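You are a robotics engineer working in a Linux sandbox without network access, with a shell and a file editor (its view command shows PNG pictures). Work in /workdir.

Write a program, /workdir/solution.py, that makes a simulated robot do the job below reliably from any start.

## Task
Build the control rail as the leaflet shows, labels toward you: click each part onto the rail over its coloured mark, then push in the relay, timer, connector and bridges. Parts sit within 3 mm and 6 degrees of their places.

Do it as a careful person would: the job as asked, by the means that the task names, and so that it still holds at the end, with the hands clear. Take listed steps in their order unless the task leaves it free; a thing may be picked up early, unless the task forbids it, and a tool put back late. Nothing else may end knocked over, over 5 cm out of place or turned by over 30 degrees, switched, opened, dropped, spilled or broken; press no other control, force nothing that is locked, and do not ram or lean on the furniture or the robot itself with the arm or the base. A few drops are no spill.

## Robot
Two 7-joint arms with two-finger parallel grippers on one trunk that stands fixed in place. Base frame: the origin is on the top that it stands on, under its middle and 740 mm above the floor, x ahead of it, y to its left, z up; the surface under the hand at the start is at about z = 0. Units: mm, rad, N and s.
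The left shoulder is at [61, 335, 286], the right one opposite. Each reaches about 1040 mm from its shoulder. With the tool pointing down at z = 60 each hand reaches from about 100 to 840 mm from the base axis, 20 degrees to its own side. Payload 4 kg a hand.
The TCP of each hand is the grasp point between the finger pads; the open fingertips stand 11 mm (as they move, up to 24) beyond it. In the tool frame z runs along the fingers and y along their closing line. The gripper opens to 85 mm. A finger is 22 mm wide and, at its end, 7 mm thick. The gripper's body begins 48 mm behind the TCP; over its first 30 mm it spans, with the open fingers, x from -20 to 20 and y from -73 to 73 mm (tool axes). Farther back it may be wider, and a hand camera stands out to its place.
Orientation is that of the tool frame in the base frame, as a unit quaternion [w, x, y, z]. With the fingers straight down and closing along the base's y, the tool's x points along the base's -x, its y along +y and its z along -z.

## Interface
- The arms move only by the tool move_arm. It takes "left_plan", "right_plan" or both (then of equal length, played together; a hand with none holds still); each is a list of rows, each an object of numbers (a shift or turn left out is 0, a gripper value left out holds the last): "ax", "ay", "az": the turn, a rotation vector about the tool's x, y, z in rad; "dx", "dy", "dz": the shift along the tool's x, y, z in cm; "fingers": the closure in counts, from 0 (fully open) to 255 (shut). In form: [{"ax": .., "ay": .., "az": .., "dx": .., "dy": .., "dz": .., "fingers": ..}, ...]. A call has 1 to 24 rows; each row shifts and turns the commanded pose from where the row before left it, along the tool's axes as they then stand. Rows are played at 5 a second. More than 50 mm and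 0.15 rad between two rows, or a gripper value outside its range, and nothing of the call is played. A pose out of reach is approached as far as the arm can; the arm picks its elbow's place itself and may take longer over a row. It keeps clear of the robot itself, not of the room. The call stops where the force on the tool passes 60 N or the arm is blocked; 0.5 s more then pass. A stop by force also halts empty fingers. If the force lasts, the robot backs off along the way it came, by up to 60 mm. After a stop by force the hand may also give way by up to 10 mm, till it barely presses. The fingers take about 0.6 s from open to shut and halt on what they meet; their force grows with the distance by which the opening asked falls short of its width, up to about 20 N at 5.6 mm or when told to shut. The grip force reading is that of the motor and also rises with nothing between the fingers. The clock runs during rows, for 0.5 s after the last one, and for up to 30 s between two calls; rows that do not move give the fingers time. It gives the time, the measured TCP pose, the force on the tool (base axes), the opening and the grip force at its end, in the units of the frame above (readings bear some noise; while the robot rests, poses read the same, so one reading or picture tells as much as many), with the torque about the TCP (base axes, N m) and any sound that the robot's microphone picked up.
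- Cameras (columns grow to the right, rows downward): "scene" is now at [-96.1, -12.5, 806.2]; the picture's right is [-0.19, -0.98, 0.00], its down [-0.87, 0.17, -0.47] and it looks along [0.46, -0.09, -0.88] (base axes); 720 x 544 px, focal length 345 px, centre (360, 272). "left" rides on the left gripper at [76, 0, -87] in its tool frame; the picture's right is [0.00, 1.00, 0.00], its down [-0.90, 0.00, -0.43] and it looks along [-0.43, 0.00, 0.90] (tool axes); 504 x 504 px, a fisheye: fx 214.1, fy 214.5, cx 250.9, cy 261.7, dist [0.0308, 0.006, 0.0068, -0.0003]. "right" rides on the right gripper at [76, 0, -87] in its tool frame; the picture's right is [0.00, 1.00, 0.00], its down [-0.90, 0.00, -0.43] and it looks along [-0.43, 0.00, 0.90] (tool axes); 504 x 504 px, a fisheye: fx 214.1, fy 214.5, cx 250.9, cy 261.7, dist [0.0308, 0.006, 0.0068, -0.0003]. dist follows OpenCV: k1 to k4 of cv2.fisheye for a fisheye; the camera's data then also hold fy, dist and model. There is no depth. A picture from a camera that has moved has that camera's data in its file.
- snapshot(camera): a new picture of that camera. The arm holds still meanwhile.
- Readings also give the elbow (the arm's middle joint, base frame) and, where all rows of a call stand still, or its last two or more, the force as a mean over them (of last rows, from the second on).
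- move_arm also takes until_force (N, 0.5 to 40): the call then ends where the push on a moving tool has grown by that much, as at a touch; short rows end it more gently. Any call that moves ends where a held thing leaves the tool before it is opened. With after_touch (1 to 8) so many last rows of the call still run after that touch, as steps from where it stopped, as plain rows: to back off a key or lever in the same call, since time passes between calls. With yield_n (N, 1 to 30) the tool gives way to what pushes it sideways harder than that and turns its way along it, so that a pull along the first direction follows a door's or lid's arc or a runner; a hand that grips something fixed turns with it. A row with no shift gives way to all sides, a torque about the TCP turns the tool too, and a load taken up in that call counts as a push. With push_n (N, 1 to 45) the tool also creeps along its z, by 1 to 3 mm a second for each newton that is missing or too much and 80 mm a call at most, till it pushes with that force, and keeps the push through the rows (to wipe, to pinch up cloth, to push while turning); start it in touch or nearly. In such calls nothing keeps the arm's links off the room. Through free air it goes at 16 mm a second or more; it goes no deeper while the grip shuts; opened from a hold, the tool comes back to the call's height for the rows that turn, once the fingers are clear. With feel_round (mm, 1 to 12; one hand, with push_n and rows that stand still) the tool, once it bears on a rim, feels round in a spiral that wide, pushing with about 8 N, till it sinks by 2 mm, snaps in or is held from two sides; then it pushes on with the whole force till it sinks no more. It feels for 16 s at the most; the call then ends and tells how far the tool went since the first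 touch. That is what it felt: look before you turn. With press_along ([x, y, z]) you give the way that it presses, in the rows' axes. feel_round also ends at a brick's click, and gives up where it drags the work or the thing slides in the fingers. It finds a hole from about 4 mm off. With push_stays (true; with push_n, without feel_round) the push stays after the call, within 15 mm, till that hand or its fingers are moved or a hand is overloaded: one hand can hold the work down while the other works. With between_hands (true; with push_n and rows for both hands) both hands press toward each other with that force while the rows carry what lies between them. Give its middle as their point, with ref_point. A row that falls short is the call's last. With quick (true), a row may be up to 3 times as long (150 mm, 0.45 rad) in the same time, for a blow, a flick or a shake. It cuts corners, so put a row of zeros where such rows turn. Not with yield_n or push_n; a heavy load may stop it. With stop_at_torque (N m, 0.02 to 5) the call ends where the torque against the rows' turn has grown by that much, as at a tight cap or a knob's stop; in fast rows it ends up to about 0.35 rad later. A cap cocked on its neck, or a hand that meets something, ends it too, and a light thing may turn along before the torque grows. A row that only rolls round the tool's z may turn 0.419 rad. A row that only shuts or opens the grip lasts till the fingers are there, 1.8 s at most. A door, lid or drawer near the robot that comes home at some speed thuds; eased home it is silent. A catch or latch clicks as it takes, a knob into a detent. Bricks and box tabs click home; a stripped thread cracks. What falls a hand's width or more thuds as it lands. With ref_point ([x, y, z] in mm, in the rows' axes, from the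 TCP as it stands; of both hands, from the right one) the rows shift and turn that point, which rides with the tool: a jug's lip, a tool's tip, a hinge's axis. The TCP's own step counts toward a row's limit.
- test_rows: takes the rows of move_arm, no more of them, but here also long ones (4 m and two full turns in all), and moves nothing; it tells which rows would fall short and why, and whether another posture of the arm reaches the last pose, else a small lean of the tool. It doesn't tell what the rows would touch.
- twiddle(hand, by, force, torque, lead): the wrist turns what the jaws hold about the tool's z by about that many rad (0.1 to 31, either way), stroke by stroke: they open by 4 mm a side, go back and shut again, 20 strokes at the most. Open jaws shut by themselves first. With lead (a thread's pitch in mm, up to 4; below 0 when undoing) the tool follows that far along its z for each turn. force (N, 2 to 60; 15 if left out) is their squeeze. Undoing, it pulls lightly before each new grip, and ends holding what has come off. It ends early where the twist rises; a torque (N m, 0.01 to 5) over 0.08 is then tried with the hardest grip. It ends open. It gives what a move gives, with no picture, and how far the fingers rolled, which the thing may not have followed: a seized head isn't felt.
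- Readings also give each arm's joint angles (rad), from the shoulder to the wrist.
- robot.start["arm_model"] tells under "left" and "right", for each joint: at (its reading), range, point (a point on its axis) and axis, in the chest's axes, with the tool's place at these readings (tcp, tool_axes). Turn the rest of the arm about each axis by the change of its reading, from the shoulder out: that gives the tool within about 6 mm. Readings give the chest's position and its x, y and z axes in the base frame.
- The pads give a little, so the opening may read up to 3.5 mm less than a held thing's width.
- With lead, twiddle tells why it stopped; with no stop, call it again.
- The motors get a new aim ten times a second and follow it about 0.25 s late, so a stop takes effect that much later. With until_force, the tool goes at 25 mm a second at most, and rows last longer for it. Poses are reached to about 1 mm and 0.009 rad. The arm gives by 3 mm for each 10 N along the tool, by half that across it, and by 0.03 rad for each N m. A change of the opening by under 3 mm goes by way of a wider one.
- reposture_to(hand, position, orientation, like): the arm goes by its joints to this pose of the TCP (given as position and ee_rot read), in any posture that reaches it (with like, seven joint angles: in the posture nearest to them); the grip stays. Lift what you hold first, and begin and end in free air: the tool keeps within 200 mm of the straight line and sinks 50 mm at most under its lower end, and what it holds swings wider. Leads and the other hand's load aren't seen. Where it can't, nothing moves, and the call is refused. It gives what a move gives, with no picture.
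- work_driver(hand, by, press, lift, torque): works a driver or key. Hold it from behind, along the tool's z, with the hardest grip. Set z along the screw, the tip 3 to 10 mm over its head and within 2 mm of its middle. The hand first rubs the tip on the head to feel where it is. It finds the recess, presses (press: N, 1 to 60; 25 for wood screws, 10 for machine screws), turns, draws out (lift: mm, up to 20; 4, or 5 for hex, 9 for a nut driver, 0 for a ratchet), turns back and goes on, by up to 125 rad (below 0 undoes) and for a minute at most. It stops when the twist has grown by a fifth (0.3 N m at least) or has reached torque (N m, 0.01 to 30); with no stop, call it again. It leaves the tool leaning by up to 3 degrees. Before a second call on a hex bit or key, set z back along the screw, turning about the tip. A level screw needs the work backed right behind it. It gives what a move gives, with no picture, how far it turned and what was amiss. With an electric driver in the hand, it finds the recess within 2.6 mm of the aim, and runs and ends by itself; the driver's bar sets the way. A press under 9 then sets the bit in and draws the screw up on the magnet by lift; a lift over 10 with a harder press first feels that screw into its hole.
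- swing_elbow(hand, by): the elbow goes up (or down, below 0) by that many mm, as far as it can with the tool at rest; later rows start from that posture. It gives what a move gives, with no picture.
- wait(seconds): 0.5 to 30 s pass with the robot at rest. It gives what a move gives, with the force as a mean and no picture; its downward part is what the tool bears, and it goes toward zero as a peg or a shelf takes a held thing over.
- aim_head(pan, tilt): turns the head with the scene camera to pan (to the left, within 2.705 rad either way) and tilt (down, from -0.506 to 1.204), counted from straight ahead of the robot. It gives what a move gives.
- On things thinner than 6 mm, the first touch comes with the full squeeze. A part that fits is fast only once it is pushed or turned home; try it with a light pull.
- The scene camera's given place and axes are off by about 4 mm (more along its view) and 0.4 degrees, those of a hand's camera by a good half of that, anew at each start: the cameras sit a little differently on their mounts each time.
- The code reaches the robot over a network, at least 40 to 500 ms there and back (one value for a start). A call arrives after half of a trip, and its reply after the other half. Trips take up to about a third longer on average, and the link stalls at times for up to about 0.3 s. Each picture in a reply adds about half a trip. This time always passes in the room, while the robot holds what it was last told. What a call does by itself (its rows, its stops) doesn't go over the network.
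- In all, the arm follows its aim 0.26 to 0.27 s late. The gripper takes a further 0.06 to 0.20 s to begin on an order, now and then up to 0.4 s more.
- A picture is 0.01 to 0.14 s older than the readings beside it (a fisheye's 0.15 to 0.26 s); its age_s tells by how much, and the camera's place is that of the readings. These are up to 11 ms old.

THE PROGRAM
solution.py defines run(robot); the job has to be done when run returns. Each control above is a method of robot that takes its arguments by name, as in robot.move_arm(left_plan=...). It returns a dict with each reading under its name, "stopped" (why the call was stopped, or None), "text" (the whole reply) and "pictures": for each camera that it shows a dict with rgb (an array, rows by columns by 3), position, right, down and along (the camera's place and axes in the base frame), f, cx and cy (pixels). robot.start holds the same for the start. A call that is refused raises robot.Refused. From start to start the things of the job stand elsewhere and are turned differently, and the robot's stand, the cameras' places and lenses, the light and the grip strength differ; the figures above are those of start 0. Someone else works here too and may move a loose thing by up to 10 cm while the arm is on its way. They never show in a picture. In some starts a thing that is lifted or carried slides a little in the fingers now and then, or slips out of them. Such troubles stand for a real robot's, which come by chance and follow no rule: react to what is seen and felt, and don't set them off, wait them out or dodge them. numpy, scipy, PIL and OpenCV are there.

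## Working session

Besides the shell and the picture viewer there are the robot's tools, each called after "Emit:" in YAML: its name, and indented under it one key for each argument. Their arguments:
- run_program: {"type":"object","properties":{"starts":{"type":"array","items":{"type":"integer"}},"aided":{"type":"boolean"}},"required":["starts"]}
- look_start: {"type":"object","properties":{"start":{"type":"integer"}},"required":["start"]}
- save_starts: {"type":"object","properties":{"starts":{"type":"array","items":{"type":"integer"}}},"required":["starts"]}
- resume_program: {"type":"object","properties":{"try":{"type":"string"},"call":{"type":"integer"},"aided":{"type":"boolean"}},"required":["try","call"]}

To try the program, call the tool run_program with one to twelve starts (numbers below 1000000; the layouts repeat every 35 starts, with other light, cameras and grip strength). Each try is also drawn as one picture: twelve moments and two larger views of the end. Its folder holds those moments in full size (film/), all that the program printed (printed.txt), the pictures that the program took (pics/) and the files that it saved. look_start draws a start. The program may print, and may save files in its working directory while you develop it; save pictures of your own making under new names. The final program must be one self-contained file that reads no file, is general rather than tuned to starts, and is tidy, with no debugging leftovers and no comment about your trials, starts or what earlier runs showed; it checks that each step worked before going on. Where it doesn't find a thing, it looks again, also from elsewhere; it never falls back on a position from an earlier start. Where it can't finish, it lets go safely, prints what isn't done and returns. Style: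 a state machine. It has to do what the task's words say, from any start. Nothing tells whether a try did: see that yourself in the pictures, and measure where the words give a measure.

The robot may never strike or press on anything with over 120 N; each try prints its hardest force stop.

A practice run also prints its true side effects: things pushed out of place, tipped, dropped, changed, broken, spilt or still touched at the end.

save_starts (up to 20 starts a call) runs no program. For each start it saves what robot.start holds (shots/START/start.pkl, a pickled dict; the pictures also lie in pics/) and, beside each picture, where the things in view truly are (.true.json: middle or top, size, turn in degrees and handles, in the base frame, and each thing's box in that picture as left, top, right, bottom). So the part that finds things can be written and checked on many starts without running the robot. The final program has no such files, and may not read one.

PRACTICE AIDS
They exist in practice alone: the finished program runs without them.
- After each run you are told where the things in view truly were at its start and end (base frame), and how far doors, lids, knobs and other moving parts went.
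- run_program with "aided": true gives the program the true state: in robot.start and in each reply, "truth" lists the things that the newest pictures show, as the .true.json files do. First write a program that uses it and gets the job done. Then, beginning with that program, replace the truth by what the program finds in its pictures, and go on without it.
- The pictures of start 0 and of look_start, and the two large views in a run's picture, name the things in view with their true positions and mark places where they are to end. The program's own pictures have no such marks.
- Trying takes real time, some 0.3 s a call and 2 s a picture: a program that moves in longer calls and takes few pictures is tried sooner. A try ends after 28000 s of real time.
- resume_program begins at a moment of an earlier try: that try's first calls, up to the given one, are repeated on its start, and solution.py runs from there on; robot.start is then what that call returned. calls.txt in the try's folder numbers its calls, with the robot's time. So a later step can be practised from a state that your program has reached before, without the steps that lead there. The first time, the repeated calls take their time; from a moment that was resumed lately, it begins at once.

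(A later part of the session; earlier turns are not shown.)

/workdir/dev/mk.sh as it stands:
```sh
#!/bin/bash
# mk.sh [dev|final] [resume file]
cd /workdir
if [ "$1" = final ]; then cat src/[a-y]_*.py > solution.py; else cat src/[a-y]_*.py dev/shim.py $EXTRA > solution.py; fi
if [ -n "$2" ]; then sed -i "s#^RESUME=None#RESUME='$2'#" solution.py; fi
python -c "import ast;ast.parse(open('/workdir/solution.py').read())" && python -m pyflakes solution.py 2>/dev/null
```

```bash
cd /workdir && dev/mk.sh dev; cat src/d_view.py src/e_search.py src/f_room.py
```

```text
# ------------------------------------------------------------------------------------ pictures

def sample(image, pixels):
    """The image's values at sub-pixel places; 0 outside of it."""
    flat = np.asarray(pixels, np.float32).reshape(-1, 2)
    spare = -len(flat) % 256
    table = np.concatenate([flat, np.zeros((spare + 256 * (len(flat) == 0), 2), np.float32)]).reshape(-1, 256, 2)
    values = cv2.remap(image, table, None, cv2.INTER_LINEAR).reshape((-1,) + image.shape[2:])
    return values[:len(flat)].reshape(np.shape(pixels)[:-1] + image.shape[2:])


class View:
    """A picture with its camera. A hand camera's view also knows its tool pose and its own fingers."""

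    def __init__(self, picture, mount=np.eye(4), tool=None, gap=85., bodies=()):
        self.rgb = np.ascontiguousarray(picture['rgb'], np.uint8)
        axes = np.array([picture[k] for k in ('right', 'down', 'along')], float).T
        self.given = pose(picture['position'], Rotation.from_matrix(axes).as_matrix())
        self.pose = self.given @ mount
        self.focal = np.array([picture['f'], picture.get('fy', picture['f'])], float)
        self.centre = np.array([picture['cx'], picture['cy']], float)
        self.lens = picture['dist'] if picture.get('model') == 'fisheye' else None
        self.tool, self.gap, self.bodies = tool, gap, list(bodies)
        self.free = np.zeros(self.rgb.shape[:2], np.uint8)
        self.free[4:-4, 4:-4] = 1
        if tool is not None:
            self._mask_hand()
        self.white = np.log(np.median(self.rgb[::8, ::8][self.free[::8, ::8] > 0], 0) + 6)    # the table's colour
        self.cells = self.signs = None    # the table's cells in sight, and the signs of things on them

    def _mask_hand(self):
        rows, columns = np.indices(self.free.shape)
        self.free[np.hypot(columns - self.centre[0], rows - self.centre[1]) > .48 * len(self.free)] = 0
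        directions = unit(np.array([d for d in itertools.product((-1., 0., 1.), repeat=3) if any(d)]))
        for centres, radius in hand_pieces(self.gap):
            skin = (centres[:, None] + directions * (radius + 1.2)).reshape(-1, 3)
            hull = cv2.convexHull(self.project(placed(self.tool, skin)).round().astype(np.int32))
            cv2.fillConvexPoly(self.free, hull, 0)

    @property
    def eye(self):
        return self.pose[:3, 3]

    def project(self, points, T=None):
        p = local(self.pose if T is None else T, points)
        if self.lens is None:
            return p[..., :2] / np.maximum(p[..., 2:], 1e-3) * self.focal + self.centre
        r = length(p[..., :2]) + 1e-9
        angle = np.arctan2(r, p[..., 2])
        k, a2 = self.lens, angle * angle
        scale = angle * (1 + a2 * (k[0] + a2 * (k[1] + a2 * (k[2] + a2 * k[3])))) / r
        return p[..., :2] * scale[..., None] * self.focal + self.centre

    def shows(self, points, blockers=()):
        """Which points are in the picture and not hidden."""
        seen = sample(self.free, self.project(points)) > 0
        for body in itertools.chain(self.bodies, blockers):
            if seen.any():
                seen[seen] = ~body.hides(self.eye, points[seen])
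        return seen

    def edges_of(self, shape, T, blockers=()):
        """The shape's edge samples that can be seen: their numbers, pixels and normals in the picture."""
        index = np.flatnonzero(~shape.hides(local(T, self.eye), shape.points, -.12))
        index = index[self.shows(placed(T, shape.points[index]), blockers)]
        points = placed(T, shape.points[index])
        pixels = self.project(points)
        along = self.project(points + shape.tangents[index] @ T[:3, :3].T) - pixels
        keep = length(along) * length(points - self.eye) > .25 * self.focal[0]
        return index[keep], pixels[keep], unit(along[keep])[:, ::-1] * (1, -1)

    def gradients(self, points, pixels, normals):
        """How far each point's image moves along its normal when the point moves 1 mm in x, y and z."""
        return ((self.project(points[:, None] + .1 * np.eye(3)) - pixels[:, None]) * normals[:, None]).sum(2) * 10

    def steps(self, pixels, normals, reach):
        """Colour steps along each normal: their offsets in pixels and their strengths, 0 to 1."""
        offsets = np.arange(-reach - 1.5, reach + 1.6, .5)
        line = pixels[:, None] + normals[:, None] * offsets[:, None]
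        aside = (normals[:, ::-1] * (1, -1))[:, None]
        image = self.rgb.astype(np.float32)
        profile = sum(sample(image, line + s * aside) for s in (-1, 0, 1)) / 3
        slope = length(profile[:, 3:] - profile[:, :-3])
        level = length(profile[:, 4:-1] + profile[:, 1:-4]) / 2 + 50
        offsets = (offsets[3:] + offsets[:-3]) / 2
        before, here, after = slope[:, :-2], slope[:, 1:-1], slope[:, 2:]
        peak = (here > before) & (here >= after)
        shift = np.where(peak, .25 * (before - after) / np.minimum(before - 2 * here + after, -1e-6), 0)
        strength = np.maximum(here / level - .012, 0)
        return offsets[1:-1] + shift, peak * strength / (strength + .035)


ON_PLANE = np.eye(6)[[0, 1, 5]]
ANY_WAY = np.eye(6)


def solve(J, offsets, strengths, span, stiffness):
    """The step that moves the edge samples (by J, in pixels) onto colour steps, and their support."""
    step = np.zeros(J.shape[1])
    for spread in np.geomspace(span / 2, max(.55, span / 5), 7):
        weights = strengths ** 2 * np.exp(-.5 * ((offsets - (J @ step)[:, None]) / spread) ** 2)
        total = weights.sum(1)
        weighted = J.T * (total / (total + .12))
        step = np.linalg.solve(weighted @ J + stiffness * np.eye(len(step)),
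                               weighted @ ((weights * offsets).sum(1) / (total + 1e-9)))
    near = np.exp(-.5 * ((offsets - (J @ step)[:, None]) / .7) ** 2)
    return step, float((strengths * near).max(1).sum() / (len(J) + 10))


def fit(shape, T, views, blockers=(), freedom=ON_PLANE, reach=(5, 2.5), stiffness=.02):
    """Moves a shape until its edges lie on the pictures' edges. Gives the pose and its support, 0 to 1.

    The rows of freedom are the allowed shifts and turns about the shape's middle, in base axes."""
    support = 0.
    for span in reach:
        middle = placed(T, shape.middle)
        slopes, offsets, strengths = [], [], []
        for view in views:
            index, pixels, normals = view.edges_of(shape, T, blockers)
            points = placed(T, shape.points[index])
            shift = view.gradients(points, pixels, normals)
            slopes.append(np.c_[shift, np.radians(np.cross(points - middle, shift))] @ freedom.T)
            for store, found in zip((offsets, strengths), view.steps(pixels, normals, span)):
                store.append(found)
        if sum(map(len, slopes)) < 12:
            return T, 0.
        step, support = solve(*map(np.concatenate, (slopes, offsets, strengths)), span, stiffness)
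        T = pose(middle) @ nudge(step @ freedom) @ pose(-middle) @ T
    return T, support


# ------------------------------------------------------------------------- searching in pictures

HUES = np.radians([-5, -47, -84, -140, 177, 125])    # of COLOURS[2:], in the plane of log R/G and log B/G
CHROMAS = np.array([.33, .33, .33, .2, .2, .2])      # the least for each hue; grey in the shade looks brown
CHANCE = .3                                          # the support that an edge finds by chance
DIM, UNSEEN = len(COLOURS), len(COLOURS) + 1
AGREEMENT = np.array([    # rows: the expected colour; columns: the seen one, then dim and unseen
    [.05, -.4, -1, -1, -1, -1, -1, -1, 0, 0],
    [-.6, .7, -1, -1, -1, -1, -1, -1, .1, 0],
    [-.7, -.3, 1, -.6, -1, -1, -1, -1, -.6, 0],
    [-.7, -.3, -.3, 1, -.3, -1, -1, -1, -.6, 0],
    [-.7, -.3, -1, -.3, 1, -.3, -1, -1, -.6, 0],
    [-.7, -.3, -1, -1, -.2, 1, -.5, -1, -.6, 0],
    [-.7, -.3, -1, -1, -1, -.5, 1, -.6, -.6, 0],
    [-.7, -.3, -1, -1, -1, -1, -.6, 1, -.6, 0]], np.float32)


def colour_names(rgb, white):
    """Each pixel's number in COLOURS, or DIM; white is the logarithm of the table's colour."""
    r, g, b = (np.log(rgb[..., k].astype(np.float32) + 6) - float(white[k]) for k in range(3))
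    names = np.select([r + g + b < -3, r + g + b < -1.8], [COLOURS.index('dark'), DIM], COLOURS.index('plain'))
    chroma = np.hypot(r - g, b - g)
    tinted = chroma > CHROMAS.min()
    hue = np.cos(np.arctan2(b - g, r - g)[tinted][:, None] - HUES).argmax(1)
    names[tinted] = np.where(chroma[tinted] > CHROMAS[hue], 2 + hue, names[tinted])
    return names


def ridges(rgb):
    """The strength (0 to 1) of the thin edges in a picture, and the direction of their normals."""
    image = cv2.GaussianBlur(rgb.astype(np.float32), (0, 0), .7)
    gx, gy = cv2.Sobel(image, -1, 1, 0, scale=3 / 16), cv2.Sobel(image, -1, 0, 1, scale=3 / 16)
    xx, xy, yy = (np.einsum('ijk,ijk->ij', a, b) for a, b in ((gx, gx), (gx, gy), (gy, gy)))
    direction = .5 * np.arctan2(2 * xy, xx - yy)
    slope = np.sqrt(.5 * (xx + yy + np.hypot(2 * xy, xx - yy)))
    rows, columns = np.indices(slope.shape, np.float32)
    c, s = np.cos(direction), np.sin(direction)
    beside = np.maximum(*(cv2.remap(slope, columns + k * c, rows + k * s, cv2.INTER_LINEAR) for k in (-1, 1)))
    strength = np.maximum(slope / (length(image) + 50) - .012, 0) * (slope >= beside)
    return strength / (strength + .035), direction


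class Patch:
    """A view's surroundings of a place, at about a pixel a mm, as maps of edges and of colours."""

    def __init__(self, view, centre, radius):
        self.view, self.centre = view, centre
        self.zoom = min(1., length(centre - view.eye) / view.focal[0])
        self.size = int(2.4 * radius * self.zoom * view.focal[0] / length(centre - view.eye)) + 20
        self.corner = (view.project(centre) * self.zoom - self.size / 2).round()
        crop = np.c_[self.zoom * np.eye(2), -self.corner]
        image = view.rgb if self.zoom > .8 else cv2.GaussianBlur(view.rgb, (0, 0), .3 / self.zoom)
        rgb, free = (cv2.warpAffine(a, crop, (self.size, self.size)) for a in (image, view.free))
        strength, direction = ridges(rgb)
        self.edges = np.zeros((8, self.size, self.size), np.float32)
        for k in range(8):
            own = strength * np.clip(2 * np.cos(2 * direction - k * np.pi / 4) - .85, 0, 1)
            near = cv2.dilate(own, cv2.getStructuringElement(cv2.MORPH_CROSS, (3, 3)))
            self.edges[k] = np.maximum(np.maximum(own, .85 * near), .45 * cv2.dilate(near, np.ones((3, 3)))) - CHANCE
        self.edges *= free
        self.names = np.where(free, colour_names(rgb, view.white), UNSEEN)
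        self.colours = AGREEMENT.take(self.names, axis=1)

    def colour_areas(self):
        """How many of the pixels near its middle agree with each colour."""
        inner = slice(self.size // 3, -self.size // 3)
        return (self.colours[:, inner, inner] > 0).sum((1, 2))

    def discount(self, tray):
        """Takes away the evidence that an empty tray gives."""
        _, pixels, normals = self.view.edges_of(tray.shape, tray.pose)
        reach = normals[:, ::-1] * (1, -1) * 3.5
        strokes = ((pixels * self.zoom - self.corner)[:, None] + np.stack([-reach, reach], 1)).round().astype(np.int32)
        for k, layer in enumerate(self.edges):
            known = np.zeros(layer.shape, np.uint8)
            parallel = abs(normals @ (math.cos(k * np.pi / 8), math.sin(k * np.pi / 8))) > .85
            cv2.polylines(known, strokes[parallel], False, 1, 2)
            layer[(known > 0) & (layer > 0)] *= .15
        known = np.zeros(self.names.shape, np.uint8)
        for x, y, w, d in POCKETS[TRAYS.index(tray.shape)]:
            rim = placed(tray.pose, [a for a, _ in outline(w + 2, d + 2, TRAY_TOP)] + np.array((x, y, 0)))
            cv2.fillConvexPoly(known, (self.view.project(rim) * self.zoom - self.corner).round().astype(np.int32), 1)
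        self.colours[:2, (known > 0) & np.isin(self.names, (1, DIM))] *= .1

    def _gather(self, maps, layer, places, level, weights, owner, count, moves):
        """For each owner and move, the weighted sum of the maps' values at the moved places."""
        low = places[:, 2] < level - 1
        if low.any():
            maps, layer = np.concatenate([maps, np.maximum(maps - .25, 0)]), layer + len(maps) * low
        border = abs(moves).max()
        pixels = self.view.project(places) * self.zoom - self.corner
        columns, rows = np.clip(pixels.round(), border, self.size - 1 - border).astype(int).T
        starts, offsets = ((layer * self.size + rows) * self.size + columns)[:, None], moves @ (1, self.size)
        ends, weights = np.searchsorted(owner, np.arange(count + 1)), weights.astype(np.float32)
        return np.array([weights[a:b] @ maps.take(starts[a:b] + offsets) for a, b in zip(ends, ends[1:])])

    def scores(self, shape, paint, poses, shifts, level):
        """The evidence for a shape at each pose, moved by each shift. What lies below level may be hidden."""
        view, R, origins = self.view, poses[:, :3, :3], poses[:, :3, 3]
        moves = ((view.project(self.centre + shifts) - view.project(self.centre)) * self.zoom).round().astype(int)
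        eyes = np.einsum('ni,nij->nj', view.eye - origins, R)[:, None]
        stride = 2 if len(poses) > 1 else 1

        def in_sight(points):
            owner, index = np.nonzero(~shape.hides(eyes, points[::stride], -.12))
            return owner, index * stride, np.einsum('nij,nj->ni', R[owner], points[index * stride]) + origins[owner]

        owner, index, places = in_sight(shape.points)
        along = view.project(places + np.einsum('nij,nj->ni', R[owner], shape.tangents[index])) - view.project(places)
        layer = (np.arctan2(along[:, 0], -along[:, 1]) * 8 / np.pi).round().astype(int) % 8
        weights = length(along) * length(places - view.eye) / view.focal[0] * shape.step
        total = self._gather(self.edges, layer, places, level, weights, owner, len(poses), moves)
        if paint is not None:
            owner, index, places = in_sight(shape.skin)
            facing = np.einsum('ni,ni->n', unit(eyes[owner, 0] - shape.skin[index]), shape.normals[index])
            weights = np.maximum(facing, 0) * shape.step ** 2 * .6
            total += self._gather(self.colours, paint[index], places, level, weights, owner, len(poses), moves)
        return total * stride


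def sweep_shape(shape, paint, turns, middles, shifts, patches, level=-9., count=1):
    """The best poses of a shape among all turns about given middles and all shifts, with their evidence."""
    poses = np.tile(np.eye(4), (len(turns), 1, 1))
    poses[:, :3, :3], poses[:, :3, 3] = turns, middles - turns @ shape.middle
    scores = sum(patch.scores(shape, paint, poses, shifts, level) for patch in patches) / len(patches)
    found = []
    for _ in range(count):
        i, j = np.unravel_index(scores.argmax(), scores.shape)
        found.append((pose(shifts[j]) @ poses[i], float(scores[i, j])))
        scores[np.einsum('nij,ij->n', turns, turns[i]) > 2.8] = -1e9
    return found


def lattice(span, step, height=0.):
    """Shifts within a level disc, on as many levels as the height allows."""
    def ticks(limit):
        return step * np.arange(-int(limit / step), int(limit / step) + 1)

    shifts = np.concatenate([grid(ticks(span), ticks(span), z).reshape(-1, 3) for z in ticks(height)])
    return shifts[length(shifts[:, :2]) <= span + 1]


def colour_match(kind, T, views, blockers=()):
    """How well the pictures' colours agree with a part's, from -1 to 1."""
    shape, total, area = kind.shape, 0., 1e-6
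    for view in views:
        eye = local(T, view.eye)
        facing = (unit(eye - shape.skin) * shape.normals).sum(1)
        index = np.flatnonzero((facing > .1) & ~shape.hides(eye, shape.skin, -.12))
        index = index[view.shows(placed(T, shape.skin[index]), blockers)]
        seen = colour_names(sample(view.rgb, view.project(placed(T, shape.skin[index]))), view.white)
        total += facing[index] @ AGREEMENT[kind.paint[index], seen]
        area += facing[index].sum()
    return total / area


# ---------------------------------------------------------------------------- finding the room

def seen_from_above(view, xs, ys, z):
    """The logarithm of the picture's colours on a level grid, and where the picture covers it."""
    pixels = view.project(grid(xs, ys, z))
    return np.log(sample(view.rgb, pixels).astype(np.float32) + 4), sample(view.free, pixels) > 0


def find_board(view):
    """The board's rough pose: the orange rectangle of the right size that stands out most."""
    xs, ys = np.arange(-50, 650, 3.), np.arange(-600, 600, 3.)
    colours, _ = seen_from_above(view, xs, ys, BOARD_TOP)
    orange = (colours[..., 0] - colours[..., 1] > .4) & (colours[..., 1] - colours[..., 2] > .4)
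    rim = np.zeros((121, 121), np.float32)
    rim[36:85, 6:115], rim[40:81, 10:111], rim[47:74, 21:100] = -.5, 1, -.2
    best = (0, None)
    for yaw in range(-30, 31, 2):
        kernel = cv2.warpAffine(rim, cv2.getRotationMatrix2D((60, 60), yaw, 1), rim.shape)
        response = cv2.filter2D(orange.astype(np.float32), -1, kernel) / (rim > 0).sum()
        i, j = np.unravel_index(response.argmax(), response.shape)
        if response[i, j] > best[0]:
            best = (response[i, j], pose((xs[i], ys[j], 0), rot('z', yaw - 90)))
    return best[1] @ pose(-BOARD.middle * (1, 1, 0)) if best[0] > .3 else None


def find_table(view, board):
    """The table's limits in x and y. Its grey is cooler than all that surrounds it."""
    x, y = board[:2, 3]
    xs, ys = np.arange(-450, 1050, 3.), np.arange(y - 900, y + 900, 3.)
    colours, covered = seen_from_above(view, xs, ys, 0)
    warmth = np.where(covered, cv2.GaussianBlur(colours[..., 0] - colours[..., 2], (0, 0), 1.2), np.nan)
    warmth -= np.nanmedian(warmth[abs(xs - x + 150) < 250][:, abs(ys - y) < 450])

    def border(image, places, sign, allowed):
        outer, inner = (image[6:], image[:-6])[::sign]
        rise = np.nan_to_num(np.clip(outer - inner, -.1, .1) * np.clip(2 - inner / .07, 0, 1)).mean(1)
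        return places[3:-3][np.where(allowed[3:-3], np.convolve(rise, np.ones(5), 'same'), -1).argmax()]

    across, along = warmth[:, (abs(ys - y) > 330) & (abs(ys - y) < 600)], warmth[abs(xs - x) < 400].T
    return np.array([(border(across, xs, -1, xs < -40), border(across, xs, 1, (xs > x + 250) & (xs < x + 600))),
                     (border(along, ys, -1, ys < y - 450), border(along, ys, 1, ys > y + 450))])


def find_leaflet(view, board, table):
    """The leaflet's pose, from its bright lower edge behind the board."""
    places = np.arange(board[0, 3] + 70, table[0, 1] - 60, 3.)
    along = np.arange(table[1, 0] + 50, table[1, 1] - 50, 5.)
    best = (-1, None)
    for yaw in np.arange(-15, 15.1, 1):
        points = grid(places, along)
        points[..., 0] -= math.tan(math.radians(yaw)) * (points[..., 1] - board[1, 3])
        bright = np.log(sample(view.rgb, view.project(points)).mean(-1).astype(np.float32) + 4)
        rise = np.clip(np.maximum(bright[4:-1], bright[5:]) - bright[:-5], 0, .5) - .15
        response = cv2.blur(rise, (84, 1), borderType=cv2.BORDER_CONSTANT)
        i, j = np.unravel_index(response.argmax(), response.shape)
        if response[i, j] > best[0]:
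            best = (response[i, j], pose(points[i + 2, j], rot('z', yaw - 90) @ rot('x', -32)))
    return best[1]


def find_trays(view, board):
    """The poses of the two dark trays."""
    xs, ys = np.arange(-100, 700, 4.), np.arange(board[1, 3] - 620, board[1, 3] + 620, 4.)
    colours, _ = seen_from_above(view, xs, ys, TRAY_TOP)
    bright = colours.mean(-1)
    dark = np.clip((np.median(bright) - bright - .15) / .2, 0, 1).astype(np.float32)
    dark *= colours[..., 0] - colours[..., 2] < np.median(colours[..., 0] - colours[..., 2]) + .1
    response = 1.6 * cv2.blur(dark, (52, 54)) - .75 * cv2.blur(dark, (60, 62))
    trays = []
    for _ in range(2):
        i, j = np.unravel_index(response.argmax(), response.shape)
        trays.append(pose((xs[i], ys[j], 0), board[:3, :3]))
        response[:, abs(ys - ys[j]) < 220] = -1
    return trays


def find_tray(shape, T, views, span, turn):
    """A tray's pose within a span and a turn of T, and its support."""
    patches = [Patch(view, T[:3, 3], 155 + span) for view in views]
    turns = rot('z', np.arange(-turn, turn + 1, 1.5)) @ T[:3, :3]
    (guess, _), = sweep_shape(shape, None, turns, placed(T, shape.middle), lattice(span, 3), patches)
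    return fit(shape, guess, views)


def fit_trays(rough, views):
    """The two trays, each searched for round a rough pose; their pockets tell them apart."""
    found = {(i, shape): find_tray(shape, T, best_views(views, T[:3, 3]) or views[:1], 75, 12)
             for i, T in enumerate(rough) for shape in TRAYS}
    shapes = max(TRAYS, TRAYS[::-1], key=lambda order: sum(found[key][1] for key in enumerate(order)))
    return [Thing(shape, found[i, shape][0]) for i, shape in enumerate(shapes)]


def room_bodies(table, leaflet):
    """The walls behind and beside the table, and the leaflet with its stand."""
    (x0, x1), (y0, y1) = table
    walls = Shape([box((x1 - 5, x1 + 300), (y0 - 300, y1 + 600), -100, 2000),
                   box((x0 - 600, x1), (y0 - 300, y0 + 5), -100, 2000)], step=0)
    return [Thing(walls), Thing(Shape([box(442, (-6, 150), -80, 305)], step=0), leaflet)]


def calibrate(views, board):
    """Finds how a hand's camera sits on its mount, from views of the board. Gives that and the board's pose."""
    mount = np.eye(4)
    for span in (9, 6, 4, 2.5, 2):
        slopes, offsets, strengths = [], [], []
        for view in views:
            view.pose = view.given @ mount
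            index, pixels, normals = view.edges_of(BOARD, board)
            points = placed(board, BOARD.points[index])
            shift = view.gradients(points, pixels, normals)
            R = view.pose[:3, :3]
            slopes.append(np.c_[-shift @ R, -np.radians(np.cross(points - view.eye, shift)) @ R,
                                shift[:, :2], np.radians(np.cross(points - board[:3, 3], shift))[:, 2]])
            for store, found in zip((offsets, strengths), view.steps(pixels, normals, span)):
                store.append(found)
        step, support = solve(*map(np.concatenate, (slopes, offsets, strengths)), span, np.repeat([.3, 3, .01], 3))
        mount = mount @ nudge(step[:6])
        board = pose(board[:3, 3] + (*step[6:8], 0), rot('z', step[8]) @ board[:3, :3])
    return mount, board, support
```

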